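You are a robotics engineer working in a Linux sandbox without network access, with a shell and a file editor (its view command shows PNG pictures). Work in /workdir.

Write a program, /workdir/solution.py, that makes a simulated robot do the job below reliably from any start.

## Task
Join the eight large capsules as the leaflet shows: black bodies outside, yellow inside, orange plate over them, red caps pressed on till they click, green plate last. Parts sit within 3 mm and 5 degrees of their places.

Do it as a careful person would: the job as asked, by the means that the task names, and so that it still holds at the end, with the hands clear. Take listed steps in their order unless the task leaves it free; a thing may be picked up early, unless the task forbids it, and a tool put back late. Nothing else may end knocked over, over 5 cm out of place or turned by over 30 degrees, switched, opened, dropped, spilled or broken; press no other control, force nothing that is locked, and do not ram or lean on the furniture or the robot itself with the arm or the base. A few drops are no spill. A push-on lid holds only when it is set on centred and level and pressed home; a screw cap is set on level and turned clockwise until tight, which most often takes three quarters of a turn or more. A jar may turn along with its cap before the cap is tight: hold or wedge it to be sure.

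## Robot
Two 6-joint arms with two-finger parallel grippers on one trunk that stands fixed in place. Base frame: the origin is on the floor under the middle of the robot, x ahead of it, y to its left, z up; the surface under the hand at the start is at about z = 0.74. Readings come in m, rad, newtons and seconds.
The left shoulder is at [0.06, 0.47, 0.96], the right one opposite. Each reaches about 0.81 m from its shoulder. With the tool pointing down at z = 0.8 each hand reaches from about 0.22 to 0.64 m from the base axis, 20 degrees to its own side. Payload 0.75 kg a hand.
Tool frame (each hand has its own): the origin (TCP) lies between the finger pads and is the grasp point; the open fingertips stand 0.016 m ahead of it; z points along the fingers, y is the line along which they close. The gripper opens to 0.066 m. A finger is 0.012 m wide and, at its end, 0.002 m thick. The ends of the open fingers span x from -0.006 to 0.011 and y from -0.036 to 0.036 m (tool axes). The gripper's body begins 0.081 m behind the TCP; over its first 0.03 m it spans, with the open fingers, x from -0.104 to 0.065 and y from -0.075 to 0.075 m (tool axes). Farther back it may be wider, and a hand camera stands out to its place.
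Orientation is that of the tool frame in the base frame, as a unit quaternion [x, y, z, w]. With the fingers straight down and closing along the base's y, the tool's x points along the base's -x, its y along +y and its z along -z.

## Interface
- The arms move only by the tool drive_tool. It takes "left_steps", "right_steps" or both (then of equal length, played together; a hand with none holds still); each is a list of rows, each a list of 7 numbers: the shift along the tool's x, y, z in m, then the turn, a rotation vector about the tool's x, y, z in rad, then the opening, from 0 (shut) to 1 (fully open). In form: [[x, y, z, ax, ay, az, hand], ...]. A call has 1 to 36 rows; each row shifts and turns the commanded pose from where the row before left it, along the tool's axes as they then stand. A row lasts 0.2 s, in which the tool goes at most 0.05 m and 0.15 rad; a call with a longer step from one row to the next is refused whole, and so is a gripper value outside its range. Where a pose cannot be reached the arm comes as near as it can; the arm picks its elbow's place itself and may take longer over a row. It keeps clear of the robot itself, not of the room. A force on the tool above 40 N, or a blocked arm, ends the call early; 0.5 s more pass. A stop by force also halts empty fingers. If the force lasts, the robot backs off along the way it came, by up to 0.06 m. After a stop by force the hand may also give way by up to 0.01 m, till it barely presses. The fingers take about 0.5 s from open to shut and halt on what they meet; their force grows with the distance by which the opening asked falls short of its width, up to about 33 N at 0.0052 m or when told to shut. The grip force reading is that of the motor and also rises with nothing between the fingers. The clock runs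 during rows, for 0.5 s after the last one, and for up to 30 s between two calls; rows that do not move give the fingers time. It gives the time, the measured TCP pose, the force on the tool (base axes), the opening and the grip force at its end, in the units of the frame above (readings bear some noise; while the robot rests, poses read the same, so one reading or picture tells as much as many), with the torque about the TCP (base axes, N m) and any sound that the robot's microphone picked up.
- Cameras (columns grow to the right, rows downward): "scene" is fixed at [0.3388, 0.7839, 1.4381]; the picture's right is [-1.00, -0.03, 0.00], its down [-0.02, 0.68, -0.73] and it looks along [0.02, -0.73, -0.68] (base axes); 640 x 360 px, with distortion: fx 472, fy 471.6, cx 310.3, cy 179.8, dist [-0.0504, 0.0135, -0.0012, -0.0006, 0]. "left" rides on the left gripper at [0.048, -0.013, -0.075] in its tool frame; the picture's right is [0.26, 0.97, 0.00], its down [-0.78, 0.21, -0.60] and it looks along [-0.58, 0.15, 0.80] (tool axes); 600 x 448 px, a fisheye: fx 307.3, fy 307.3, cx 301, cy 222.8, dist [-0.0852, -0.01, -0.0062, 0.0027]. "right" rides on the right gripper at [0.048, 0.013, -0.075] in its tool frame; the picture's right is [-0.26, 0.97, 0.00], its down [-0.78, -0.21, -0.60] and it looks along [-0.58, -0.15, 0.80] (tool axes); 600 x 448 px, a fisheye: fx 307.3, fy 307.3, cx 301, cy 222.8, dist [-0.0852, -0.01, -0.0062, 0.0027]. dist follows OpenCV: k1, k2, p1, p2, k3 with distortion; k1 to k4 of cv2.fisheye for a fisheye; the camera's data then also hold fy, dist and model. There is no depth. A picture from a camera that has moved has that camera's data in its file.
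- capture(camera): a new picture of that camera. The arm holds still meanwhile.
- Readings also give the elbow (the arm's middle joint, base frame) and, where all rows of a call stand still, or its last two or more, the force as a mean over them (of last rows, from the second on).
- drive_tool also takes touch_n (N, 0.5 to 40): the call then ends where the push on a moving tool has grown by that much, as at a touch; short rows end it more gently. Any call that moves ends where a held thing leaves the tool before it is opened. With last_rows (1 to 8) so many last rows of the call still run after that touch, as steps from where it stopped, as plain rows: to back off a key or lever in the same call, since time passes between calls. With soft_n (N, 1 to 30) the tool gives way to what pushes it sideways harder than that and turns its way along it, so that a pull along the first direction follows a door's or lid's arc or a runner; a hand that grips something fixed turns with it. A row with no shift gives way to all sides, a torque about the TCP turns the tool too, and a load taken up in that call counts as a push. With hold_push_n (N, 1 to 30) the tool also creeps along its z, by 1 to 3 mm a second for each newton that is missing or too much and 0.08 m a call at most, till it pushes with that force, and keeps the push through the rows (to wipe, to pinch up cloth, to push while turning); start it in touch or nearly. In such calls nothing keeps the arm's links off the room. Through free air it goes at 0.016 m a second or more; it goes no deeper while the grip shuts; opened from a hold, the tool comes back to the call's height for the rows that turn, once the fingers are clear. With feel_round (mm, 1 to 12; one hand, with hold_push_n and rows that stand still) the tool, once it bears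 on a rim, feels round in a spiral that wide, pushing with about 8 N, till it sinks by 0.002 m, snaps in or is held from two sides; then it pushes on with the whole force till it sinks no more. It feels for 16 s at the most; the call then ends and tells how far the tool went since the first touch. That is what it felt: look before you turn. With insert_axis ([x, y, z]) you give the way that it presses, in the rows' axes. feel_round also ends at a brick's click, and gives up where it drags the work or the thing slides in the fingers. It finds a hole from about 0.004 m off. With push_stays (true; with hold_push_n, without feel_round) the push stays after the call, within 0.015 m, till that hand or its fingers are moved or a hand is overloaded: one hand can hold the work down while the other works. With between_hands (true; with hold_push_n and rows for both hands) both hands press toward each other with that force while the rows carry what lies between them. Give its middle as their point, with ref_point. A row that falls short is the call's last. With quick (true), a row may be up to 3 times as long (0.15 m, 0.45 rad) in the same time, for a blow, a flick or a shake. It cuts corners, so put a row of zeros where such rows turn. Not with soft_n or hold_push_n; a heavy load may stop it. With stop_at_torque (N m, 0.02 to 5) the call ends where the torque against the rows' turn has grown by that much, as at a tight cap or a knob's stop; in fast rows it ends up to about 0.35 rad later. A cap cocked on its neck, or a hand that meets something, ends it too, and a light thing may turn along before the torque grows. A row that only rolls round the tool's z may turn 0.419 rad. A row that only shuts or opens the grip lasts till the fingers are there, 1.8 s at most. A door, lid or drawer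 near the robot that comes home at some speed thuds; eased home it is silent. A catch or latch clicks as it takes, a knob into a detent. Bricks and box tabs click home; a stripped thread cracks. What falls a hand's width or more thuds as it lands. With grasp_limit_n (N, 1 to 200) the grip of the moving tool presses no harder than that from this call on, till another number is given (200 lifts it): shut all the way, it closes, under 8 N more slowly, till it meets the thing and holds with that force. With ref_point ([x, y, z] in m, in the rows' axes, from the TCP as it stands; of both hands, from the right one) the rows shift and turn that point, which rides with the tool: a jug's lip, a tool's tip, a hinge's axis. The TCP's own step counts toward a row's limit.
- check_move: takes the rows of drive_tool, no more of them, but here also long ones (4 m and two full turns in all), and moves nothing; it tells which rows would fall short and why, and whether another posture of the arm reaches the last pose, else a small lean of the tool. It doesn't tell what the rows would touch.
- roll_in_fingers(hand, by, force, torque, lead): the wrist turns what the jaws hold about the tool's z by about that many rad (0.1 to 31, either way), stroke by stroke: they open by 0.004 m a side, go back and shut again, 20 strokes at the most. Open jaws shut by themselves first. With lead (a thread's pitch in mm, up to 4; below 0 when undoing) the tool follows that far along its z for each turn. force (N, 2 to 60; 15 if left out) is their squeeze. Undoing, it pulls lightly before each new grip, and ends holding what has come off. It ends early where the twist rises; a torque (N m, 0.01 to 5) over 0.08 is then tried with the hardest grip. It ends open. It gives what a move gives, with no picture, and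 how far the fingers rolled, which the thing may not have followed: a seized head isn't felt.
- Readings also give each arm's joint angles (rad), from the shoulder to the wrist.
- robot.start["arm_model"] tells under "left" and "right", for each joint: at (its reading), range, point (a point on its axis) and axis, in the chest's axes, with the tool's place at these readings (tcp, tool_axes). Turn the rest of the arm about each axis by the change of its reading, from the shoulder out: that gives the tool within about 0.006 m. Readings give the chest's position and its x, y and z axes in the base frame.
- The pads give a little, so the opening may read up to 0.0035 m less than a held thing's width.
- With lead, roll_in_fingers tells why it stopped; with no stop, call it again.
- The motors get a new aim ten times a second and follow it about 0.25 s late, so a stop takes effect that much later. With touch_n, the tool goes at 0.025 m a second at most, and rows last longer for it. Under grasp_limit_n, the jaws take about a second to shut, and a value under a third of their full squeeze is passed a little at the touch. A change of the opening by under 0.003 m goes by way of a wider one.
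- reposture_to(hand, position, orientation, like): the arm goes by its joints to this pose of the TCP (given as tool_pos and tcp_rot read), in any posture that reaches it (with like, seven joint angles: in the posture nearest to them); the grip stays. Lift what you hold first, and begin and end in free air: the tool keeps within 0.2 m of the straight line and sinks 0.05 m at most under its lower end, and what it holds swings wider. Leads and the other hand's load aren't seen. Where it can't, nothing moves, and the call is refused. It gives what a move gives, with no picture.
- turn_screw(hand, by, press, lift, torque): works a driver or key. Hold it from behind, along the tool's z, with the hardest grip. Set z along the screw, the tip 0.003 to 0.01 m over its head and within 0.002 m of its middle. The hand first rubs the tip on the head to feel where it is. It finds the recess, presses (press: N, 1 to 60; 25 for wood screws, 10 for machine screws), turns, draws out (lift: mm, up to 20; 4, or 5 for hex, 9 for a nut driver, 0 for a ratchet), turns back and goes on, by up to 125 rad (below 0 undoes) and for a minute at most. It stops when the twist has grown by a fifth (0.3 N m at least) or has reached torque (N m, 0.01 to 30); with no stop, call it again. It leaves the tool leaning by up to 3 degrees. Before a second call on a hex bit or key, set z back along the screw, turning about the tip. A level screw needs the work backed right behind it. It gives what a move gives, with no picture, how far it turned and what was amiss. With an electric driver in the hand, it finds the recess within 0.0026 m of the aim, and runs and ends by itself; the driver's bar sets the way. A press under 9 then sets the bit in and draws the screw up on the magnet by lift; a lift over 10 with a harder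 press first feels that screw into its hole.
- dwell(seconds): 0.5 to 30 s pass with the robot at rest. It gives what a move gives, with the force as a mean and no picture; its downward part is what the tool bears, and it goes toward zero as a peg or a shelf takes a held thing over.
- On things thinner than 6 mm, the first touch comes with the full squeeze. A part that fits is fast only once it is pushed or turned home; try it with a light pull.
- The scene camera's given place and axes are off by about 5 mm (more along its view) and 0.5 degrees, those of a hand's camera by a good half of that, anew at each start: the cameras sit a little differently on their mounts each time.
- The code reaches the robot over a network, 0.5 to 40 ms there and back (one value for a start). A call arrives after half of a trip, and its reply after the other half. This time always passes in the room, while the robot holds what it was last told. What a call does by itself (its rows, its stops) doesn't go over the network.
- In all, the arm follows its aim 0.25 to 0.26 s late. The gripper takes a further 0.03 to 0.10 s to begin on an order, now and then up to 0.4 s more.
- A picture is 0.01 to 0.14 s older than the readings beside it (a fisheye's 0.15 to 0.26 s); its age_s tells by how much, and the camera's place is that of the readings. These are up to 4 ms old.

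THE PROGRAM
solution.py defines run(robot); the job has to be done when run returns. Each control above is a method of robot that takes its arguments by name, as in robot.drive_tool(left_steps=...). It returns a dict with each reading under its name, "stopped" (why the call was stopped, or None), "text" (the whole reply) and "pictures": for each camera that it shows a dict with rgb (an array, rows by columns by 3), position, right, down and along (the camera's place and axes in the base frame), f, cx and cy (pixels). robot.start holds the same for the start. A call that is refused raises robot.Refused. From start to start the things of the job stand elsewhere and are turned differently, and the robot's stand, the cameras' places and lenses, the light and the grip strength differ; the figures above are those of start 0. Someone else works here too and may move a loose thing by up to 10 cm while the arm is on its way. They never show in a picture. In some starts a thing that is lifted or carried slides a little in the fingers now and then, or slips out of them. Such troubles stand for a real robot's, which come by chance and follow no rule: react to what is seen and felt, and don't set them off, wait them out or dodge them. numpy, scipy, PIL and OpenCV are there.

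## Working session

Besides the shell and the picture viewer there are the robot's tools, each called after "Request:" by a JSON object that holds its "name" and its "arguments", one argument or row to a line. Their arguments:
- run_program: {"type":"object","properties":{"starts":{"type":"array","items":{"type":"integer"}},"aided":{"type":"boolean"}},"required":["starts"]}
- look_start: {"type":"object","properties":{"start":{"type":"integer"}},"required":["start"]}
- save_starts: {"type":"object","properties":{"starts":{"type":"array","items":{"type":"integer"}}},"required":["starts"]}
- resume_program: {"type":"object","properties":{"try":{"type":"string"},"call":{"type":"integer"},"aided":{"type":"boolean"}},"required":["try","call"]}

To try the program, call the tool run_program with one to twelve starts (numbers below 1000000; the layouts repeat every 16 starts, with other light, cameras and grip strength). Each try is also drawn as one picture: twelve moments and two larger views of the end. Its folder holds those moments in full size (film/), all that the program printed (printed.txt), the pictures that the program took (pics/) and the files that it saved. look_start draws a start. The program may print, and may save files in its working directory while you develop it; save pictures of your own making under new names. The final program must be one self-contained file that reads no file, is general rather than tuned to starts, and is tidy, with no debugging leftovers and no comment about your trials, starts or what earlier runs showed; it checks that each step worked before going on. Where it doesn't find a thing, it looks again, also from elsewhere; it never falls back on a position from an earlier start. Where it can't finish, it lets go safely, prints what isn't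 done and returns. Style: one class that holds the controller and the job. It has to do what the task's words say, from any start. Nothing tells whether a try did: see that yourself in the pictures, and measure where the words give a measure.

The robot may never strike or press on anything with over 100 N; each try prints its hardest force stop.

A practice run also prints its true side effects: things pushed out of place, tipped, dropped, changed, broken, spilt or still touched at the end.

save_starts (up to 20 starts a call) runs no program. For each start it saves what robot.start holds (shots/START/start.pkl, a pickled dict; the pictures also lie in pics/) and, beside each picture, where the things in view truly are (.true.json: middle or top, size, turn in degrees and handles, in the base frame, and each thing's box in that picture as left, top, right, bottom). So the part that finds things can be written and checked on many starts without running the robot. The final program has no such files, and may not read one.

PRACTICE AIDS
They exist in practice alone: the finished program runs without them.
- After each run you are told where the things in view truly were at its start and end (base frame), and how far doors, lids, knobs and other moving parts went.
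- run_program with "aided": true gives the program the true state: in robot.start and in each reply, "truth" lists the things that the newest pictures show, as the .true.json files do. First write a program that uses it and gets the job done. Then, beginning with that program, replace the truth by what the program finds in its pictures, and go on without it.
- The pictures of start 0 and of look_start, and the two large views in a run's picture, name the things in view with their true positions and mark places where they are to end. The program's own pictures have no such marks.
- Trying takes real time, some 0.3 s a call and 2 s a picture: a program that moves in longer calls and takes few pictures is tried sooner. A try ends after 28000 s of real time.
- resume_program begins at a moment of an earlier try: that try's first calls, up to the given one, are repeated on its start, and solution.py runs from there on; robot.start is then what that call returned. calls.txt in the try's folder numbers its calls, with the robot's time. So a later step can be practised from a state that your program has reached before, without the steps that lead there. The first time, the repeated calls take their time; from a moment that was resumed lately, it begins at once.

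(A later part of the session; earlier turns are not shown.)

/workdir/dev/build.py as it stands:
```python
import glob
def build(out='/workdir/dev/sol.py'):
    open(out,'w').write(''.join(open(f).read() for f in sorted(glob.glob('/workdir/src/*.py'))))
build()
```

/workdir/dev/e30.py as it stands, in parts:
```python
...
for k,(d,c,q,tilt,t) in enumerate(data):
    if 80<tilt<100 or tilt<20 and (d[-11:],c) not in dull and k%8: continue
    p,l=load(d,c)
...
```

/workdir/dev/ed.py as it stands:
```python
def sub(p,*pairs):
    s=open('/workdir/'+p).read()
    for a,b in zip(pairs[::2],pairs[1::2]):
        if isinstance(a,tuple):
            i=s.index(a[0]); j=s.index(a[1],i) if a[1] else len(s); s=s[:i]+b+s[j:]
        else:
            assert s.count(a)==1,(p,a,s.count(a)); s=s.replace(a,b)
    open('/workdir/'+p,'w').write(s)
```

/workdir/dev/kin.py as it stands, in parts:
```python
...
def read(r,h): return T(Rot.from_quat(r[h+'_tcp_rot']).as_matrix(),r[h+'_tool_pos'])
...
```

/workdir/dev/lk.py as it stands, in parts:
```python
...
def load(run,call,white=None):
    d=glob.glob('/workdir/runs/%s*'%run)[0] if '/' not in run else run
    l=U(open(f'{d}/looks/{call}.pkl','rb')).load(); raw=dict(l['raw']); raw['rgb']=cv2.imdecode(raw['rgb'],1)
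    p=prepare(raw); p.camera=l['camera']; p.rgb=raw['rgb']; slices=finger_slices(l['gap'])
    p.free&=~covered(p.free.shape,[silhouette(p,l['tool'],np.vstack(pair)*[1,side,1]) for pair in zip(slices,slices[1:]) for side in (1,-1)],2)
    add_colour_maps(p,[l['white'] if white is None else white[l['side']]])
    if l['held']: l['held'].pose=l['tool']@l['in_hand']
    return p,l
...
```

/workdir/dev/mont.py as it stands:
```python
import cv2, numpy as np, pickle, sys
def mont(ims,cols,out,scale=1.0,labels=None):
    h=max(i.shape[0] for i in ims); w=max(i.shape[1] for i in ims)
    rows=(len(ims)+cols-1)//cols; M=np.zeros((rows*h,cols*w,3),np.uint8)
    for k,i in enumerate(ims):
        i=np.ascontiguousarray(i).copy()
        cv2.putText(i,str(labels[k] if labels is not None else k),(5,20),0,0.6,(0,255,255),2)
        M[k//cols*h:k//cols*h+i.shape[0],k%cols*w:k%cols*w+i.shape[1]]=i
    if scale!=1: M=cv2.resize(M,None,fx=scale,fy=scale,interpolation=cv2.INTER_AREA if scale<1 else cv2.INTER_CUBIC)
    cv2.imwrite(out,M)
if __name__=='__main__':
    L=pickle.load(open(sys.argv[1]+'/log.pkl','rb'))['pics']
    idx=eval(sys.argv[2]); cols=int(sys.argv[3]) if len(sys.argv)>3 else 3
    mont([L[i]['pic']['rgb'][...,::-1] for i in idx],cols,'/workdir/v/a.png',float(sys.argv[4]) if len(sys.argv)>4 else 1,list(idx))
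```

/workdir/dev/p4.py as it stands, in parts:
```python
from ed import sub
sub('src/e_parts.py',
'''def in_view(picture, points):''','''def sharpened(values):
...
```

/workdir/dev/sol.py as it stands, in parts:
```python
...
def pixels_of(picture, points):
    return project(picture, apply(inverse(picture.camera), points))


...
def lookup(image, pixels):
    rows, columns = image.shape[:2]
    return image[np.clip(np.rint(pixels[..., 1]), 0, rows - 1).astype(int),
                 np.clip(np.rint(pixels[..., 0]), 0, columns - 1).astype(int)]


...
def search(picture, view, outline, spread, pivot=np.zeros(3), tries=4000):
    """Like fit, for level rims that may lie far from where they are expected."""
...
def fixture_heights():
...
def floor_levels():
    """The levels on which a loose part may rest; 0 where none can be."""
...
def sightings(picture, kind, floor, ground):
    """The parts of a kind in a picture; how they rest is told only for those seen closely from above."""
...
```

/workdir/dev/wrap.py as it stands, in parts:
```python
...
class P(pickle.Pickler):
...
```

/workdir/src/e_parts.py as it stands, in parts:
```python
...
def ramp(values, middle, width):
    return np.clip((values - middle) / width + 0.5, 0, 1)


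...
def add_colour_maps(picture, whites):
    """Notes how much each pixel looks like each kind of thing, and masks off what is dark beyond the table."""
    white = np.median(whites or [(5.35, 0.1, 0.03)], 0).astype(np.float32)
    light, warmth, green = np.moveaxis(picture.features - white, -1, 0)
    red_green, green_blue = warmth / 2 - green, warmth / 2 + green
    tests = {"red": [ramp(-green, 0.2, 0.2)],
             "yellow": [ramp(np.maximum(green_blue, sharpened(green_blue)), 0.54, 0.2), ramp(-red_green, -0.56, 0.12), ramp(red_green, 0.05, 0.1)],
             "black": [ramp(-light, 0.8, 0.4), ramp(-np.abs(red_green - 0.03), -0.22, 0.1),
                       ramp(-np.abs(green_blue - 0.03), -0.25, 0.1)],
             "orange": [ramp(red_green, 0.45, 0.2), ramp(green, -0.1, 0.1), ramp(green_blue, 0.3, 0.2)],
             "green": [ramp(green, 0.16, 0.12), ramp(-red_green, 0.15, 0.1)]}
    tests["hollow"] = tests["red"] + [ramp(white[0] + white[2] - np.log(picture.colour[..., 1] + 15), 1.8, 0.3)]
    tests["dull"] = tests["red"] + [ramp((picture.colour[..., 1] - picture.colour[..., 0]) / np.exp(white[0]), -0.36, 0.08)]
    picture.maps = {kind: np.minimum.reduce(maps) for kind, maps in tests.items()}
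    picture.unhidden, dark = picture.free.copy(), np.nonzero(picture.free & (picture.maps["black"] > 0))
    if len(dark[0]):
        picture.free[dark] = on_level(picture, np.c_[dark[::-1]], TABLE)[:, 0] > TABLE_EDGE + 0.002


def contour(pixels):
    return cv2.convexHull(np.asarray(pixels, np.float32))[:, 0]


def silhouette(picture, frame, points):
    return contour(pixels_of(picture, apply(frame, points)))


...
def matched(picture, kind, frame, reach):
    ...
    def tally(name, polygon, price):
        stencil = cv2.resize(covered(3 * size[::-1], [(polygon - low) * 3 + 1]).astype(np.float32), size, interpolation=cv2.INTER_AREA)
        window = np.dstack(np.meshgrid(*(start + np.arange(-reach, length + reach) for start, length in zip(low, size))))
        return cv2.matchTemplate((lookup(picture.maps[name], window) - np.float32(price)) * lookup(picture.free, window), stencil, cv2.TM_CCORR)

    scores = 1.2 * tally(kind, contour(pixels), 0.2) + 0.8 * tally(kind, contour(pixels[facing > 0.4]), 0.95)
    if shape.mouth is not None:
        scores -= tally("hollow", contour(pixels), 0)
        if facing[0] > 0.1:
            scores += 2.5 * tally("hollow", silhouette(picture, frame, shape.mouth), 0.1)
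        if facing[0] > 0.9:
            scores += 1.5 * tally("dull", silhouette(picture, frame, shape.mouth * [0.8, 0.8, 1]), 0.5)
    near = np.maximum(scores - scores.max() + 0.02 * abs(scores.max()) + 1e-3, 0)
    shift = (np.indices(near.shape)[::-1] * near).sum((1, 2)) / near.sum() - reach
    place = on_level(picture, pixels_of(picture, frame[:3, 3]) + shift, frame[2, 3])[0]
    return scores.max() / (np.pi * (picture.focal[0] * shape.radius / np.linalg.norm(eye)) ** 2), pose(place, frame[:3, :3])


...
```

```bash
cd /workdir/dev; python - <<'E'
from ed import sub
sub('src/e_parts.py','''tests["dull"] = tests["red"] + [ramp(''','''tests["dull"] = [ramp(-green, 0.1, 0.1), ramp(''',
'''        if facing[0] > 0.9:
            scores += 1.5 * tally("dull", silhouette(picture, frame, shape.mouth * [0.8, 0.8, 1]), 0.5)
''','''        if facing[0] > 0.7:
            scores += 1.5 * tally(kind, contour(pixels), 0.75) + 3 * tally("dull", silhouette(picture, frame, shape.mouth * [0.6, 0.6, 1]), 0.7)
''')
E
time python e30.py -v
```

```text
024_start14 818 0 ->0 err 0.8 lead 0.06 view 23 ['0.96', '0.90', '0.64', '0.28']
/024_start3 325 180 ->152 err 5.2 lead 1.75 view 26 ['0.31', '1.87', '2.06', '1.95']
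/024_start3 734 180 ->180 err 0.7 lead 1.26 view 5 ['0.43', '0.64', '1.54', '1.89']
/024_start5 1643 180 ->180 err 0.6 lead 0.56 view 3 ['0.64', '0.65', '0.88', '1.21']
027_start19 698 180 ->180 err 0.9 lead 0.56 view 2 ['0.73', '0.74', '0.96', '1.29']
027_start27 641 153 ->152 err 0.9 lead 0.82 view 1 ['0.39', '1.06', '2.74', '2.58']
027_start28 434 153 ->180 err 3.1 lead 1.46 view 1 ['0.26', '0.80', '2.17', '2.26']
027_start29 739 153 ->152 err 1.2 lead 2.17 view 11 ['0.46', '1.06', '2.73', '2.43']
027_start29 774 153 ->152 err 0.6 lead 2.21 view 1 ['0.44', '1.05', '2.65', '2.42']
030_start19 554 180 ->180 err 0.8 lead 1.18 view 6 ['0.43', '0.69', '1.65', '1.87']
030_start19 653 180 ->180 err 1.0 lead 1.54 view 2 ['0.32', '0.55', '1.75', '2.09']
030_start31 513 0 ->0 err 0.9 lead 0.07 view 20 ['0.95', '0.88', '0.60', '0.20']
033_start35 378 180 ->152 err 4.5 lead 1.91 view 23 ['0.33', '1.82', '2.24', '2.15']
033_start35 666 180 ->180 err 0.5 lead 1.60 view 3 ['0.19', '0.46', '1.76', '2.06']
033_start35 727 180 ->180 err 0.3 lead 0.91 view 3 ['0.60', '0.63', '1.24', '1.54']
033_start35 743 180 ->180 err 0.6 lead 1.69 view 0 ['0.19', '0.46', '1.81', '2.15']
033_start35 795 180 ->180 err 0.4 lead 0.58 view 2 ['0.83', '0.77', '1.06', '1.41']
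033_start35 797 180 ->180 err 0.6 lead 0.34 view 1 ['0.90', '0.72', '0.90', '1.25']
033_start35 977 180 ->180 err 0.6 lead 0.21 view 0 ['0.93', '0.75', '0.84', '1.14']
033_start35 1103 180 ->180 err 0.4 lead 0.03 view 0 ['0.72', '0.53', '0.43', '0.75']
033_start35 1108 180 ->180 err 0.0 lead 0.05 view 0 ['0.68', '0.50', '0.40', '0.74']
033_start35 1113 180 ->180 err 0.2 lead 0.03 view 0 ['0.72', '0.52', '0.42', '0.75']
033_start35 1118 180 ->0 err 0.4 lead 0.01 view 0 ['0.66', '0.47', '0.33', '0.66']
033_start35 1123 180 ->180 err 0.2 lead 0.01 view 0 ['0.70', '0.50', '0.39', '0.71']
033_start40 347 0 ->0 err 0.6 lead 0.03 view 19 ['0.73', '0.69', '0.61', '0.28']
033_start43 721 153 ->152 err 1.0 lead 2.31 view 7 ['0.32', '1.13', '2.63', '2.55']
033_start44 455 153 ->180 err 2.9 lead 1.46 view 1 ['0.24', '0.75', '2.08', '2.21']
033_start44 631 0 ->0 err 0.9 lead 0.07 view 20 ['0.97', '0.89', '0.61', '0.18']
033_start45 638 153 ->152 err 1.5 lead 2.17 view 11 ['0.47', '1.08', '2.70', '2.40']
033_start45 677 153 ->152 err 1.0 lead 2.17 view 0 ['0.43', '1.07', '2.60', '2.39']
033_start46 360 155 ->180 err 2.8 lead 1.44 view 2 ['0.25', '0.81', '2.14', '2.26']
0 107 ok 107 err [0.37 0.85 2.2 ] lead [0.03 0.13 0.27] score [0.71 0.77 0.8 ]
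100 29 ok 29 err [0.56 1.18 2.45] lead [0.26 0.41 0.5 ] score [1.34 1.4  1.46]
140 9 ok 6 err [0.97 1.38 1.52] lead [0.82 1.49 2.17] score [2.6  2.62 2.68]
170 18 ok 15 err [0.56 0.86 1.  ] lead [0.01 0.03 0.56] score [0.71 0.74 1.29]
real	0m34.635s
user	0m35.281s
sys	0m0.130s
```

```bash
cd /workdir/dev; python - <<'E'
from ed import sub
sub('src/e_parts.py','''1.5 * tally(kind, contour(pixels), 0.75) + 3 * tally("dull", silhouette(picture, frame, shape.mouth * [0.6, 0.6, 1]), 0.7)''','''1.5 * tally(kind, contour(pixels), 0.72) + 5 * tally("dull", silhouette(picture, frame, shape.mouth * [0.6, 0.6, 1]), 0.65)''')
E
sed -i 's/and k%8: continue/and k%2: continue/' e30.py; time python e30.py -v | grep -v "180 ->180 .*lead [1-9]"
```

```text
024_start14 818 0 ->0 err 0.8 lead 0.06 view 23 ['0.96', '0.90', '0.64', '0.03']
/024_start3 325 180 ->152 err 5.2 lead 2.05 view 26 ['0.31', '2.12', '2.36', '2.23']
/024_start4 41 0 ->0 err 11.2 lead 0.07 view 20 ['0.44', '0.38', '-0.17', '-1.46']
/024_start5 1643 180 ->180 err 0.5 lead 0.90 view 3 ['0.64', '0.65', '1.20', '1.55']
027_start19 698 180 ->180 err 0.9 lead 0.88 view 2 ['0.73', '0.74', '1.26', '1.62']
027_start26 452 0 ->0 err 0.6 lead 0.06 view 22 ['0.95', '0.89', '0.64', '-0.02']
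027_start27 641 153 ->152 err 0.9 lead 0.82 view 1 ['0.39', '1.06', '3.06', '2.92']
027_start28 434 153 ->180 err 3.1 lead 1.79 view 1 ['0.26', '0.80', '2.49', '2.59']
027_start29 739 153 ->152 err 1.3 lead 2.46 view 11 ['0.46', '1.06', '3.02', '2.76']
027_start29 774 153 ->152 err 0.6 lead 2.50 view 1 ['0.44', '1.05', '2.95', '2.75']
030_start26 693 0 ->0 err 1.7 lead 0.07 view 21 ['0.97', '0.90', '0.63', '-0.06']
030_start31 513 0 ->0 err 0.9 lead 0.07 view 20 ['0.95', '0.88', '0.60', '-0.07']
033_start35 378 180 ->152 err 4.6 lead 2.25 view 23 ['0.33', '2.08', '2.58', '2.47']
033_start35 795 180 ->180 err 0.4 lead 0.93 view 2 ['0.83', '0.77', '1.39', '1.76']
033_start35 797 180 ->180 err 0.7 lead 0.68 view 1 ['0.90', '0.72', '1.22', '1.59']
033_start35 977 180 ->180 err 0.8 lead 0.51 view 0 ['0.93', '0.75', '1.15', '1.44']
033_start35 1103 180 ->180 err 0.4 lead 0.37 view 0 ['0.72', '0.53', '0.75', '1.09']
033_start35 1108 180 ->180 err 0.0 lead 0.40 view 0 ['0.68', '0.50', '0.72', '1.08']
033_start35 1113 180 ->180 err 0.2 lead 0.37 view 0 ['0.72', '0.52', '0.74', '1.09']
033_start35 1118 180 ->180 err 0.5 lead 0.34 view 0 ['0.66', '0.47', '0.64', '1.00']
033_start35 1123 180 ->180 err 0.2 lead 0.35 view 0 ['0.70', '0.50', '0.70', '1.05']
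033_start40 347 0 ->0 err 0.6 lead 0.03 view 19 ['0.73', '0.69', '0.61', '0.28']
033_start43 721 153 ->152 err 0.9 lead 2.64 view 7 ['0.32', '1.13', '2.96', '2.89']
033_start44 455 153 ->180 err 2.9 lead 1.81 view 1 ['0.24', '0.75', '2.40', '2.56']
033_start44 631 0 ->0 err 0.9 lead 0.07 view 20 ['0.97', '0.89', '0.61', '-0.10']
033_start45 638 153 ->152 err 1.5 lead 2.46 view 11 ['0.47', '1.08', '3.00', '2.71']
033_start45 677 153 ->152 err 1.1 lead 2.44 view 0 ['0.43', '1.07', '2.87', '2.69']
033_start46 360 155 ->180 err 2.8 lead 1.78 view 2 ['0.25', '0.81', '2.46', '2.60']
0 229 ok 229 err [ 0.37  0.87 11.21] lead [0.03 0.13 0.27] score [0.44 0.76 0.8 ]
100 29 ok 29 err [0.56 1.18 2.45] lead [0.26 0.41 0.5 ] score [1.34 1.4  1.46]
140 9 ok 6 err [1.01 1.38 1.5 ] lead [0.82 1.63 2.46] score [2.87 2.91 2.98]
170 18 ok 16 err [0.51 0.85 1.01] lead [0.34 0.36 0.89] score [1.   1.07 1.6 ]
real	0m50.890s
user	0m53.433s
sys	0m0.224s
```

```bash
cd /workdir; grep -v "look sc" runs/033_start34/dev.log | awk '$1>=100 && $1<=300' | grep -v "hold\|settle\|lower\|confirm" | cut -c1-250; head -1 runs/033_start34/dev.log; head -1 runs/033_start43/dev.log;  grep -v "look sc" runs/033_start45/dev.log | awk '$1>=380 && $1<=450' | cut -c1-330
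```

```text
 105   196   seated true-est(0.0,0.0,0.0) tilt 0/0
 105   196 STEP 2 yellow
 114   221 SETBACK do_step the yellow part is not where it was seen
 115   222 STEP 2 yellow
 124   246 SETBACK do_step the yellow part is not where it was seen
 125   248 STEP 2 yellow
 127   252   inspect (-205.7,-97.1,757.0) lead 1.56 true-est(-0.3,0.1,-0.0) tilt 0/0
 127   252   route right cost 0.1 final pitch -25
 154   290   seated true-est(-0.0,-0.0,0.0) tilt 0/0
 154   290 STEP 3 yellow
 158   308   inspect (-181.1,212.2,769.0) lead 1.56 true-est(0.1,-0.2,0.0) tilt 0/0
 158   308   route left cost 0.1 final pitch -29
 190   349   seated true-est(-0.0,0.0,0.0) tilt 0/0
 190   349 STEP 4 black
 194   368   inspect (81.1,-33.0,769.0) lead 1.57 true-est(-0.1,0.0,0.0) tilt 0/0
 194   368   route right cost 0.3 final pitch -29
 220   412   seated true-est(0.0,0.0,0.0) tilt 0/0
 220   412 STEP 5 black
 223   425   inspect (93.7,223.1,769.0) lead 1.54 true-est(0.3,-0.1,0.0) tilt 0/0
 223   425   route left cost 0.1 final pitch -29
 251   459   seated true-est(1.0,1.0,0.0) tilt 0/0
 251   459 STEP 6 black
 260   484 SETBACK do_step the black part is not where it was seen
 261   486 STEP 6 black
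 261   486 SEARCH black
 263   488   found ['(22.1,294.9,769.0)', '(-206.4,-145.6,757.0)']
 271   507 SETBACK do_step the black part is not where it was seen
 272   508 STEP 6 black
 272   508 SEARCH black
 274   511   found ['(22.1,294.9,769.0)', '(-205.8,-146.6,757.0)']
 283   536 SETBACK do_step the black part is not where it was seen
 284   538 STEP 6 black
 284   538 SEARCH black
 287   550   found ['(22.1,294.9,769.0)', '(-206.4,-145.6,757.0)']
 289   553   inspect (-207.2,-146.6,757.0) lead 0.36 true-est(-0.8,0.6,-0.0) tilt 0/0
 289   553   route right cost 0.1 final pitch -25
  38    83 base err (8.2,-8.8,-0.0) things g(92, -220) b(-206, -146) r(-23, -318) r(-59, -184) r(-125, -169) r(-212, -17) r(-181, 102) y(-205, -98) y(35, -151) b(81, -31) r(-48, -280) r(18, -284) y(35, 133) b(23, 298) y(-181, 210) b(93, 223) r(-225, 22) y(-111, -78) y(-111, 72)
  39    92 base err (-4.4,-2.4,-0.0) things g(104, -300) y(-101, 363) y(-113, 1) y(-112, -35) y(-110, -87) b(7, 353) b(-46, 356) b(-94, 326) r(-99, -124) r(-156, -221) r(-180, 15) r(-151, -369) r(-194, -47) r(-206, -283) o(-128, -4) y(-163, 136) b(83, 128) r(110, 17) r(40, -156) y(18, 164) y(69, 213)
 380   654   hold gap 12.8 sc 8 sh 0.19 chg (0.0,0.1,-0.1) [0. 0. 0.] true-est(0.4,-0.2,-0.3) tilt 1/0
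 382   656   hold gap 12.8 sc 10 sh 0.23 chg (1.1,-0.5,-3.1) [-0.1  0.4 -0.1] true-est(0.6,-0.4,-3.6) tilt 1/1
 385   660   settle n 3 (0.2,-0.2,-1.2)
 395   672   lower left 3.5  (1.0,-1.4,17.8)-2 (0.7,-0.6,16.5)3 (0.3,0.6,12.0)3 (-0.2,0.7,9.2)2 (0.1,-0.4,5.8)5 (0.0,-0.2,3.3)5 P2[5, -7, 5] (-0.1,0.1,3.3)5 P4[0, 2, 8] (-0.8,0.3,3.1)8 P7[-2, 5, 10] (-1.0,1.7,3.4)10 P10[-4, 7, 12] (-0.7,1.7,3.3)12 P13[3, 2, 14] (-0.6,1.9,3.5)14
 399   676   is_seated False sc 0.84 true-est(1.0,1.0,0.0) tilt 12/0
 403   695   is_seated False sc 0.74 true-est(1.0,1.0,0.0) tilt 12/0
 405   701   is_seated False sc 1.35 true-est(1.0,1.0,0.0) tilt 12/0
 407   707   is_seated False sc 1.04 true-est(1.0,1.0,0.0) tilt 12/0
 409   709   is_seated False sc 1.02 true-est(1.0,1.0,0.0) tilt 12/0
 409   709   STRAIGHTEN (4.6,2.5,0.0)
 414   724   settle n 0 (0.5,-0.0,0.6)
 421   734   is_seated False sc 0.39 true-est(1.0,-1.0,0.0) tilt 14/0
 424   744   is_seated False sc 0.84 true-est(1.0,-1.0,0.0) tilt 14/0
 426   747   is_seated False sc 0.99 true-est(1.0,-1.0,0.0) tilt 14/0
 428   751   is_seated False sc 1.06 true-est(1.0,-1.0,0.0) tilt 14/0
 428   751   STRAIGHTEN (4.5,-2.8,0.0)
 433   758   settle n 1 (-0.6,-0.8,0.9)
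 440   770   seated true-est(-1.0,0.0,0.0) tilt 0/0
 440   770 STEP 8 orange
 444   776   inspect (-124.9,-0.2,767.3) lead 0.00 true-est(-0.1,0.2,-0.3) tilt 0/1
 444   776   route right cost 1.2 final pitch -25
 446   780   confirm sc 82 sh 0.55 moved (-0.2,0.1,-0.1) true-est(0.2,0.0,-0.2) tilt 0/1
 449   784   settle n 2 (0.8,0.1,0.3)
```

```bash
cd /workdir; python - <<'E'
import glob,re
from collections import Counter
st=Counter()
for f in sorted(glob.glob('runs/03[03]*/dev.log')):
    kind=None
    L=open(f).read().split('\n')
    for i,l in enumerate(L):
        m=re.search(r'STEP \d+ (\w+)',l)
        if m: kind=m.group(1)
        if 'lower left' in l:
            ps=re.findall(r'P(\d+)\[[^\]]*\] \([^,]*,[^,]*,([-\d.]+)\)',l); zs=re.findall(r'\([^,]*,[^,]*,([-\d.]+)\)',l.split(' P')[0])
            k='body' if kind in('yellow','black') else kind
            st[k,'n']+=1
            if ps and k!='green':
                st[k,'pressed']+=1
                if len(ps)>2: 
                    h=[x for x in L[i-4:i] if 'hold gap' in x]
                    print(f[5:16],kind,zs[-1],' '.join('P%s:%s'%p for p in ps),'click'*('click' in l), re.search(r'true-est\S*',h[-1]).group(0) if h and 'true-est' in h[-1] and k=='body' else '')
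print(st)
E
cd dev; python lk.py 033_start34 253,256,258,260,265,267,269,271,289 3 0.7 >/dev/null 2>&1 || ls ../runs/033_start34/looks | sort -n | awk '$1+0>250 && $1+0<292' | tr '\n' ' '
```

```text
030_start19 black 4.1 P2:4.2 P4:4.2 P7:4.0 P10:3.8 P13:3.9  true-est(-1.0,0.8,-4.2)
030_start19 black 3.9 P2:3.8 P4:3.5 P7:3.5 P10:3.5 P13:3.5  true-est(-1.0,0.8,-4.2)
030_start19 black 8.2 P2:5.1 P4:3.7 P7:3.7 P10:3.1 P13:2.9  true-est(-0.1,-0.5,-3.6)
030_start19 red 1.0 P2:-2.2 P4:-3.1 P7:-3.2 click 
030_start20 black 2.6 P2:2.7 P4:2.6 P7:2.7 P10:2.8 P13:2.9  true-est(-0.2,0.0,-3.2)
030_start20 orange 2.2 P2:2.2 P4:2.3 P7:2.4 P10:2.6 P13:2.9  
030_start20 red 5.6 P2:-0.5 P4:-2.3 P7:-2.5 P10:-2.5 P13:-2.5  
030_start25 red -0.2 P2:-0.7 P4:-1.6 P7:-1.6 P10:-1.5 P13:-3.7  
030_start26 black 3.6 P2:3.6 P4:3.8 P7:4.0 P10:4.3 P13:4.7  true-est(0.6,-0.9,-3.1)
030_start26 black 3.6 P2:3.6 P4:3.8 P7:3.8 P10:4.4 P13:4.5  true-est(0.6,-0.9,-3.1)
030_start26 black 3.3 P2:3.5 P4:3.7 P7:4.2 P10:4.4 P13:4.8  true-est(0.6,-0.9,-3.1)
030_start26 black 3.6 P2:3.7 P4:3.9 P7:4.2 P10:4.5 P13:4.9  true-est(1.0,-0.1,-3.8)
030_start26 black 3.6 P2:3.5 P4:4.1 P7:4.4 P10:4.7 P13:4.9  true-est(1.0,-0.1,-3.8)
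030_start26 black 3.5 P2:3.6 P4:3.9 P7:4.1 P10:4.4 P13:4.7  true-est(1.0,-0.1,-3.8)
030_start26 black 3.5 P2:3.7 P4:3.7 P7:4.0 P10:4.2 P13:4.5  true-est(0.4,-1.2,-3.2)
030_start26 black 3.3 P2:3.6 P4:3.6 P7:3.9 P10:4.2 P13:4.7  true-est(0.4,-1.2,-3.2)
030_start26 black 3.2 P2:3.4 P4:3.6 P7:4.0 P10:4.4 P13:4.7  true-est(0.4,-1.2,-3.2)
030_start26 black 3.5 P2:3.5 P4:3.7 P7:4.2 P10:4.4 P13:4.8  true-est(0.5,-0.6,-3.4)
030_start26 black 3.9 P2:3.5 P4:3.7 P7:4.2 P10:4.4 P13:4.8  true-est(0.5,-0.6,-3.4)
030_start26 black 3.6 P2:3.5 P4:3.7 P7:3.8 P10:4.3 P13:4.6  true-est(0.5,-0.6,-3.4)
030_start26 black 3.6 P2:3.5 P4:3.9 P7:4.2 P10:4.5 P13:4.8  true-est(1.6,-0.7,-3.7)
030_start26 black 3.2 P2:3.5 P4:4.0 P7:4.3 P10:4.8 P13:5.0  true-est(1.6,-0.7,-3.7)
030_start26 black 3.7 P2:3.5 P4:3.6 P7:4.2 P10:4.3 P13:4.8  true-est(1.6,-0.7,-3.7)
030_start30 orange 19.5 P2:17.6 P4:7.4 P7:-0.9  
030_start30 red 3.6 P2:-0.2 P4:0.1 P7:0.3 P10:0.5 P13:0.8  
030_start30 red 5.9 P2:-0.0 P4:-3.4 P7:-3.6 P10:-4.0 P13:-4.0  
030_start31 yellow 3.4 P2:2.0 P4:2.1 P7:2.2 P10:2.1 P13:2.2  true-est(-0.5,0.3,-1.6)
030_start31 red 3.2 P2:-2.5 P4:-2.5 P7:-2.5 P10:-2.4 P13:-2.6  
033_start33 yellow 2.4 P2:2.4 P4:2.4 P7:2.2 P10:2.2 P13:2.2  true-est(-1.1,-0.2,-2.8)
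033_start33 orange 2.7 P2:2.5 P4:2.7 P7:2.9  
033_start34 yellow 2.8 P2:3.2 P4:2.9 P7:2.9 P10:2.7 P13:2.4  true-est(-0.4,0.2,-2.8)
033_start35 red 9.8 P2:1.9 P4:-1.6 P7:-1.3 click 
033_start39 yellow 2.8 P2:2.8 P4:2.6 P7:2.5 P10:2.3 P13:2.2  true-est(0.3,-0.4,-3.2)
033_start39 black 3.0 P2:3.1 P4:3.1 P7:3.0 P10:3.0 P13:2.9  true-est(0.7,1.0,-3.1)
033_start40 black 9.7 P2:7.5 P4:3.2 P7:0.1  true-est(0.1,-0.1,-0.5)
033_start40 black 3.9 P2:3.8 P4:4.0 P7:3.9 P10:3.7 P13:2.6  true-est(0.0,0.1,-4.2)
033_start41 black 8.0 P2:7.0 P4:7.1 P7:7.0 P10:5.2  true-est(0.5,-0.0,-1.1)
033_start41 black 9.2 P2:8.7 P4:8.3 P7:5.0  true-est(-0.3,0.0,-1.2)
033_start42 black 3.1 P2:3.0 P4:2.9 P7:3.3 P10:3.7 P13:3.9  true-est(-0.1,-0.4,-2.2)
033_start42 orange 3.4 P2:2.7 P4:2.7 P7:2.7  
033_start42 red -3.3 P2:-3.4 P4:-3.5 P7:-3.2  
033_start43 orange 2.4 P2:2.2 P4:2.3 P7:2.6  
033_start45 black 9.8 P2:6.1 P4:2.1 P7:2.1 P10:2.1 P13:2.2  true-est(-0.5,-0.3,-2.4)
033_start45 black 3.3 P2:3.3 P4:3.1 P7:3.4 P10:3.3 P13:3.5  true-est(0.6,-0.4,-3.6)
033_start46 yellow 2.6 P2:2.9 P4:2.6 P7:2.5 P10:2.4 P13:2.4  true-est(0.0,-0.8,-2.9)
033_start46 black 5.1 P2:5.1 P4:5.1 P7:4.9 P10:4.9 P13:4.8  true-est(0.5,-0.7,-5.4)
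Counter({('red', 'n'): 288, ('body', 'n'): 188, ('red', 'pressed'): 58, ('body', 'pressed'): 55, ('green', 'n'): 47, ('orange', 'n'): 19, ('orange', 'pressed'): 8})
251.pkl 254.pkl 256.pkl 258.pkl 260.pkl 263.pkl 265.pkl 267.pkl 269.pkl 271.pkl 274.pkl 276.pkl 278.pkl 280.pkl 283.pkl 287.pkl 289.pkl 291.pkl 
```

```bash
cd /workdir; python - <<'E'
import glob,re,numpy as np
rows=[]
for f in sorted(glob.glob('runs/03[03]*/dev.log')):
    kind=None; n=0
    for l in open(f):
        m=re.search(r'STEP \d+ (\w+)',l)
        if m: kind=m.group(1)
        if 'route' in l: n=0
        m=re.search(r'^ *(\d+).*hold gap (\S+) sc (\d+) sh (\S+) chg \((\S+),(\S+),(\S+)\).*true-est\((\S+),(\S+),(\S+)\) tilt (\d+)/(\d+)',l)
        if m:
            v=[float(x) for x in m.groups()]; n+=1
            if v[1]<20 and np.hypot(v[7],v[8])<5 and abs(v[9])<12: rows.append((f[5:16],kind if v[1]<14 else 'red',n,v))
for kind in ('yellow','black','red'):
    a=np.array([r[3] for r in rows if r[1]==kind]); n=np.array([r[2] for r in rows if r[1]==kind])
    for k in (1,2,3): print(kind,k,(n==k).sum(),'z err pct',np.percentile(a[n==k,9],[0,5,50,95,100]).round(1),'xy',np.percentile(np.hypot(a[n==k,7],a[n==k,8]),[50,95,100]).round(1))
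for r in rows:
    v=r[3]
    if np.linalg.norm(v[4:7])>2.2: print(r[0],int(v[0]),r[1],r[2],'sc',v[2],'chg',v[4:7],'err',v[7:10])
E
```

```text
yellow 1 72 z err pct [-5.1 -3.5 -1.4  0.7  3. ] xy [0.6 1.3 2.2]
yellow 2 72 z err pct [-3.4 -2.8 -0.9  1.2  2.4] xy [0.6 1.3 1.6]
yellow 3 72 z err pct [-3.2 -2.7 -0.6  0.8  2.4] xy [0.6 1.2 2.5]
black 1 79 z err pct [-2.7 -2.  -0.2  0.8  1.2] xy [0.6 1.2 1.5]
black 2 79 z err pct [-5.2 -2.6 -0.7  0.5  1.7] xy [0.7 1.5 1.9]
black 3 79 z err pct [-5.4 -3.6 -0.6  0.8  3.5] xy [0.6 1.5 1.8]
red 1 149 z err pct [-7.5 -0.3  1.   2.6  3. ] xy [0.6 2.1 3.9]
red 2 146 z err pct [-6.9 -0.8  1.2  2.8  4.2] xy [0.6 2.2 3.8]
red 3 148 z err pct [-7.  -0.8  1.4  2.8  4.5] xy [0.6 1.8 4.3]
030_start19 107 yellow 1 sc 17.0 chg [2.0, -0.4, -1.0] err [0.8, -0.7, -0.8]
030_start19 204 black 3 sc 8.0 chg [1.0, -0.2, -2.5] err [-1.0, 0.8, -4.2]
030_start19 244 black 2 sc 13.0 chg [1.4, -0.1, -1.9] err [0.6, 0.3, -2.7]
030_start19 269 black 3 sc 10.0 chg [1.3, -0.3, -2.9] err [-0.1, -0.5, -3.6]
030_start19 433 red 1 sc 16.0 chg [-2.0, -0.2, 1.5] err [-0.1, 0.3, 1.9]
030_start19 464 red 1 sc 2.0 chg [-1.2, -0.1, 3.2] err [-3.5, 0.2, 1.4]
030_start19 487 red 1 sc 12.0 chg [2.7, 0.0, 1.9] err [0.3, 0.2, 0.2]
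030_start19 666 red 1 sc 8.0 chg [-3.4, 0.1, -0.3] err [2.6, 1.2, 1.6]
030_start19 670 red 3 sc 6.0 chg [2.4, -0.0, -3.0] err [0.2, 0.1, -0.7]
030_start19 717 red 3 sc 15.0 chg [-1.0, 0.3, 2.1] err [0.7, -0.4, 2.8]
030_start20 86 yellow 1 sc 12.0 chg [1.8, 0.4, -2.2] err [0.4, 0.8, -1.8]
030_start20 168 yellow 1 sc 13.0 chg [2.5, 0.5, -3.7] err [-1.4, -0.0, -5.1]
030_start20 280 black 3 sc 10.0 chg [0.8, -0.2, -2.2] err [-0.2, 0.0, -3.2]
030_start20 315 black 1 sc 13.0 chg [1.7, 0.3, -2.1] err [0.4, 1.4, -1.2]
030_start20 590 red 1 sc 12.0 chg [-0.2, -0.4, 2.3] err [-0.7, -0.2, 3.0]
030_start20 693 red 1 sc 12.0 chg [-1.1, -0.5, 1.9] err [-0.4, 0.5, 3.0]
030_start25 183 yellow 3 sc 13.0 chg [-1.1, -0.5, 2.0] err [-0.3, 0.6, -0.3]
030_start25 215 yellow 1 sc 12.0 chg [2.0, -0.6, -2.1] err [-1.1, 0.2, -3.4]
030_start25 218 yellow 2 sc 14.0 chg [-1.3, 0.4, 2.5] err [-0.5, 0.0, -0.6]
030_start25 594 red 1 sc 11.0 chg [-2.2, 0.0, -2.1] err [-0.2, 0.2, 0.4]
030_start26 106 yellow 1 sc 11.0 chg [2.6, -0.4, -3.0] err [-0.7, -0.3, -3.6]
030_start26 136 yellow 2 sc 0.0 chg [4.4, 0.3, 4.1] err [-1.5, 0.5, 2.3]
030_start26 162 yellow 1 sc 13.0 chg [1.5, -0.4, -3.2] err [-0.4, 0.4, -2.6]
030_start26 197 black 1 sc 12.0 chg [2.8, -0.1, -2.3] err [-0.6, -0.2, -1.9]
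030_start26 262 black 2 sc 2.0 chg [1.3, -0.0, -3.6] err [0.5, 0.4, -1.1]
030_start26 523 black 1 sc 11.0 chg [1.9, -0.2, -2.8] err [-0.9, 0.7, -2.0]
030_start26 630 red 1 sc 19.0 chg [-1.8, 0.2, 1.6] err [-0.1, -0.6, 2.8]
030_start26 709 red 2 sc 14.0 chg [-0.9, 0.3, 2.0] err [0.2, 0.5, 1.3]
030_start26 876 red 2 sc 8.0 chg [-1.2, -0.1, 2.1] err [-0.8, -0.4, 3.2]
030_start30 116 yellow 1 sc 9.0 chg [1.1, -0.3, -2.3] err [-0.1, -0.0, -2.5]
030_start30 150 yellow 1 sc 11.0 chg [2.4, -0.3, -1.2] err [0.0, -0.2, -1.9]
030_start30 363 red 1 sc 2.0 chg [-3.8, -0.0, -0.5] err [-2.2, -0.5, 0.2]
030_start31 77 yellow 1 sc 11.0 chg [1.8, -0.3, -3.7] err [-0.6, 1.1, -2.7]
030_start31 79 yellow 2 sc 13.0 chg [-1.0, 0.4, 2.1] err [0.7, 0.3, -0.9]
030_start31 136 yellow 1 sc 15.0 chg [1.0, -0.4, -2.0] err [-0.5, -0.1, -2.3]
030_start31 266 black 1 sc 0.0 chg [6.2, 0.1, -1.5] err [-0.3, -0.3, -2.6]
030_start31 368 red 1 sc 16.0 chg [-0.7, -0.2, 2.2] err [-0.6, -0.1, 1.9]
033_start33 51 yellow 1 sc 13.0 chg [1.7, -0.4, -2.3] err [0.7, 0.2, -2.2]
033_start33 117 yellow 1 sc 11.0 chg [1.4, -0.5, -2.2] err [-0.1, 0.0, -2.6]
033_start33 119 yellow 2 sc 10.0 chg [-1.6, 0.4, 2.5] err [-0.0, -0.7, 0.8]
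033_start33 153 yellow 1 sc 12.0 chg [1.4, -0.3, -3.2] err [-0.3, 0.7, -2.7]
033_start33 156 yellow 2 sc 11.0 chg [-1.5, 0.2, 3.0] err [0.7, 0.5, 0.2]
033_start33 217 black 2 sc 15.0 chg [-1.0, 0.2, 2.0] err [-0.6, -0.3, 1.7]
033_start34 55 yellow 1 sc 11.0 chg [2.4, 0.3, -1.9] err [-0.7, 0.5, -1.8]
033_start34 168 yellow 1 sc 11.0 chg [1.0, -0.3, -2.2] err [0.0, 0.1, -2.1]
033_start34 236 black 1 sc 15.0 chg [2.3, 0.0, -1.5] err [-0.2, -0.6, 0.4]
033_start34 302 black 1 sc 22.0 chg [2.2, 0.2, 0.9] err [0.7, -0.2, 0.8]
033_start34 548 red 2 sc 13.0 chg [-1.0, -0.5, 2.2] err [0.2, 1.2, 2.8]
033_start35 129 yellow 1 sc 14.0 chg [0.8, -0.4, -2.2] err [-0.3, -0.6, -2.3]
033_start35 503 red 1 sc 9.0 chg [-2.8, -0.6, 3.3] err [-3.2, 0.8, 1.5]
033_start35 808 red 1 sc 6.0 chg [4.2, -0.0, -6.0] err [0.1, 0.2, -7.5]
033_start35 992 red 1 sc 6.0 chg [2.6, -0.2, -4.9] err [0.2, 0.1, -4.9]
033_start37 168 black 1 sc 15.0 chg [2.7, -0.1, -1.2] err [0.7, -1.0, -1.4]
033_start37 244 black 1 sc 11.0 chg [0.5, -0.2, -2.7] err [-0.1, 0.1, -1.1]
033_start37 272 black 1 sc 27.0 chg [2.4, -0.1, 0.9] err [-0.1, -0.4, 0.7]
033_start37 413 red 1 sc 18.0 chg [-2.1, 0.1, 1.1] err [-0.1, 0.1, 2.4]
033_start37 512 red 1 sc 14.0 chg [-0.2, -0.3, 2.2] err [-0.1, 0.0, 2.0]
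033_start39 95 yellow 1 sc 10.0 chg [1.3, 0.3, -2.6] err [0.0, -0.0, -2.4]
033_start39 130 yellow 1 sc 12.0 chg [1.8, 0.3, -4.5] err [0.5, -0.4, -4.4]
033_start39 164 yellow 1 sc 12.0 chg [3.5, 0.5, -3.5] err [-0.7, 0.3, -3.7]
033_start39 201 black 1 sc 16.0 chg [0.7, -0.2, -2.1] err [-0.5, -0.0, -1.5]
033_start39 205 black 3 sc 2.0 chg [-0.3, -0.5, 4.7] err [1.4, 1.2, 3.5]
033_start39 236 black 1 sc 8.0 chg [3.0, 0.2, -3.1] err [-0.7, 0.2, -2.2]
033_start39 328 black 1 sc 10.0 chg [2.6, 0.2, -2.3] err [-0.9, 1.2, -1.9]
033_start39 362 black 1 sc 15.0 chg [2.1, -0.2, -1.7] err [-0.9, 0.7, -1.4]
033_start40 77 yellow 1 sc 13.0 chg [-0.0, -0.2, -2.8] err [-0.2, -0.2, -2.3]
033_start40 242 black 2 sc 6.0 chg [1.4, -0.4, -2.8] err [-0.2, 0.8, -3.8]
033_start40 453 red 1 sc 19.0 chg [-2.2, 0.2, 1.1] err [0.6, -0.7, 3.0]
033_start40 668 red 1 sc 18.0 chg [-0.5, 0.2, 2.2] err [-0.2, 0.5, 3.0]
033_start41 77 yellow 1 sc 14.0 chg [2.2, -0.0, -2.9] err [-1.6, -1.5, -2.2]
033_start41 252 black 1 sc 22.0 chg [2.6, -0.3, 1.4] err [-0.2, 0.8, 0.2]
033_start41 454 red 1 sc 23.0 chg [2.7, -0.2, 1.2] err [-0.5, -0.1, 0.4]
033_start41 561 red 1 sc 19.0 chg [-1.4, -0.2, 2.2] err [0.5, 0.1, 2.2]
033_start41 637 red 2 sc 14.0 chg [-1.1, -0.4, 2.1] err [0.7, 0.7, 1.6]
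033_start41 699 red 1 sc 16.0 chg [-1.7, -0.3, 2.1] err [0.7, 0.1, 2.6]
033_start42 77 yellow 1 sc 14.0 chg [0.5, -0.3, -3.5] err [1.1, -1.2, -2.0]
033_start42 197 black 1 sc 16.0 chg [2.1, -0.1, -1.4] err [0.8, -0.7, -1.8]
033_start42 262 black 1 sc 13.0 chg [1.9, -0.3, -2.8] err [-0.9, -0.8, -2.7]
033_start43 149 yellow 1 sc 10.0 chg [2.6, 0.2, -1.5] err [-0.2, 0.3, -1.3]
033_start43 258 black 2 sc 0.0 chg [-4.4, -0.2, -1.8] err [1.0, -0.2, -5.2]
033_start43 260 black 3 sc 1.0 chg [4.3, 0.1, 1.2] err [-0.6, -0.3, -0.6]
033_start43 311 black 1 sc 8.0 chg [2.1, -0.2, -3.0] err [-0.3, 0.2, -1.2]
033_start43 380 black 2 sc 19.0 chg [-1.9, 0.0, -1.6] err [0.0, 0.2, -0.8]
033_start43 734 red 1 sc 3.0 chg [-0.1, -0.2, -3.8] err [0.8, -0.3, -0.8]
033_start43 758 red 1 sc 17.0 chg [-2.0, 0.0, -1.7] err [-0.2, 0.4, 0.1]
033_start44 49 yellow 1 sc 12.0 chg [1.5, -0.3, -2.1] err [-0.8, -0.0, -2.9]
033_start44 51 yellow 2 sc 11.0 chg [-1.3, 0.5, 2.2] err [0.3, -0.7, 1.2]
033_start44 117 yellow 1 sc 13.0 chg [0.8, -0.3, -2.4] err [-0.6, -0.2, -2.7]
033_start44 147 yellow 1 sc 9.0 chg [0.4, -0.3, -2.8] err [0.2, -0.3, -1.9]
033_start44 467 red 1 sc 11.0 chg [-1.3, 0.6, 2.9] err [-1.0, -1.1, 3.0]
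033_start44 491 red 1 sc 10.0 chg [-2.2, 0.5, 2.3] err [-2.2, -3.2, -0.5]
033_start44 550 red 3 sc 5.0 chg [0.5, 0.1, -2.3] err [3.6, -1.2, 1.7]
033_start44 608 red 2 sc 11.0 chg [-0.9, -0.4, 2.1] err [0.3, -0.0, 2.5]
033_start45 50 red 1 sc 0.0 chg [-3.7, 0.0, -1.2] err [-1.4, 0.3, 0.1]
033_start45 138 yellow 1 sc 8.0 chg [2.4, 0.4, -3.0] err [-0.6, -1.1, -3.3]
033_start45 219 black 1 sc 10.0 chg [2.9, -0.3, -1.7] err [-0.1, -0.6, -1.5]
033_start45 382 black 3 sc 10.0 chg [1.1, -0.5, -3.1] err [0.6, -0.4, -3.6]
033_start45 714 red 1 sc 6.0 chg [-3.8, -0.3, 0.7] err [0.9, -1.8, 0.1]
033_start45 787 red 1 sc 13.0 chg [-1.9, -0.0, -1.3] err [0.6, 0.1, 0.7]
033_start46 84 yellow 1 sc 10.0 chg [0.7, -0.4, -2.7] err [0.8, 0.1, -2.7]
033_start46 260 black 3 sc 4.0 chg [2.4, -0.6, -4.1] err [0.5, -0.7, -5.4]
033_start46 372 red 1 sc 12.0 chg [-1.4, -0.4, 1.7] err [-0.0, -0.1, 1.9]
```

```bash
cd /workdir/dev; python lk.py 033_start34 254,256,258,260,265,267,269,271,289 3 0.7
```

```text
(no output)
```

View /workdir/v/a.png

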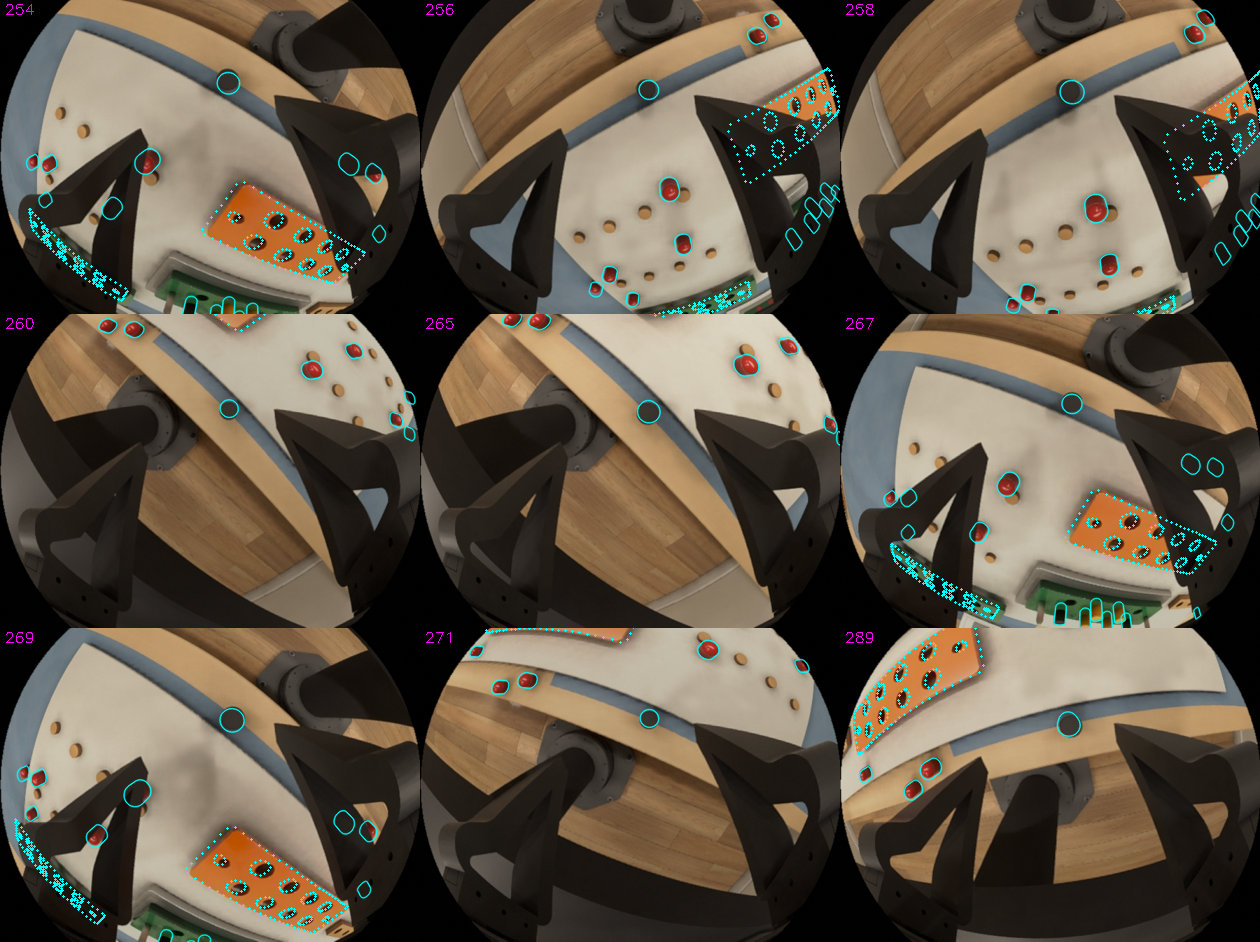

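```bash
cd /workdir/dev; python - <<'E'
from lk import *
ims=[]; q=np.array([-.208,-.146,.757])
for c in (254,256,258,260,269,289):
    p,l=load('033_start34',c); u,v=pixels_of(p,q).astype(int); r=50; sl=np.s_[v-r:v+r,u-r:u+r]
    ims.append(cv2.resize(np.vstack([p.rgb[sl],np.dstack([(p.maps['black'][sl]*255).astype(np.uint8)]*3)]),None,fx=2,fy=2))
    f=lambda pt:(lambda x:[round(float(a),2) for a in (x[0],x[1]/2-x[2],x[1]/2+x[2])])(lookup(cv2.blur(p.features,(5,5)),pixels_of(p,np.array(pt)))-l['white'])
    print(c,'body',f(q+[0,0,.017]),'mat',f([-.203,-.175,.74]),f([-.203,-.115,.74]),f([-.08,-.33,.74]),'white',l['white'].round(2).tolist(),[ (round(s.score,2)) for s in sightings(p,'black',floor_levels(),fixture_heights())])
cv2.imwrite('/workdir/v/a.png',np.hstack(ims)[...,::-1])
E
```

```text
254 body [-1.25, 0.03, -0.03] mat [-0.66, -0.15, -0.16] [-0.65, -0.13, -0.16] [-0.41, -0.09, -0.1] white [5.369999885559082, 0.1599999964237213, 0.029999999329447746] []
256 body [-1.28, 0.02, -0.02] mat [-0.79, -0.15, -0.15] [-0.69, -0.13, -0.15] [-0.56, -0.13, -0.14] white [5.369999885559082, 0.1599999964237213, 0.029999999329447746] []
258 body [-1.27, 0.02, -0.02] mat [-0.92, -0.14, -0.15] [-0.65, -0.13, -0.16] [-0.48, -0.08, -0.09] white [5.369999885559082, 0.1599999964237213, 0.029999999329447746] []
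260 body [-1.19, 0.03, -0.02] mat [-0.6, -0.15, -0.16] [-0.57, -0.12, -0.16] [-1.72, 0.04, 0.03] white [5.369999885559082, 0.1599999964237213, 0.029999999329447746] []
269 body [-1.19, 0.03, -0.01] mat [-0.63, -0.15, -0.16] [-0.61, -0.13, -0.16] [-0.36, -0.08, -0.1] white [5.369999885559082, 0.15000000596046448, 0.029999999329447746] []
289 body [-1.09, 0.04, -0.01] mat [-0.53, -0.14, -0.15] [-0.5, -0.12, -0.14] [-0.11, 0.02, 0.02] white [5.360000133514404, 0.14000000059604645, 0.029999999329447746] [np.float64(1.59)]
```

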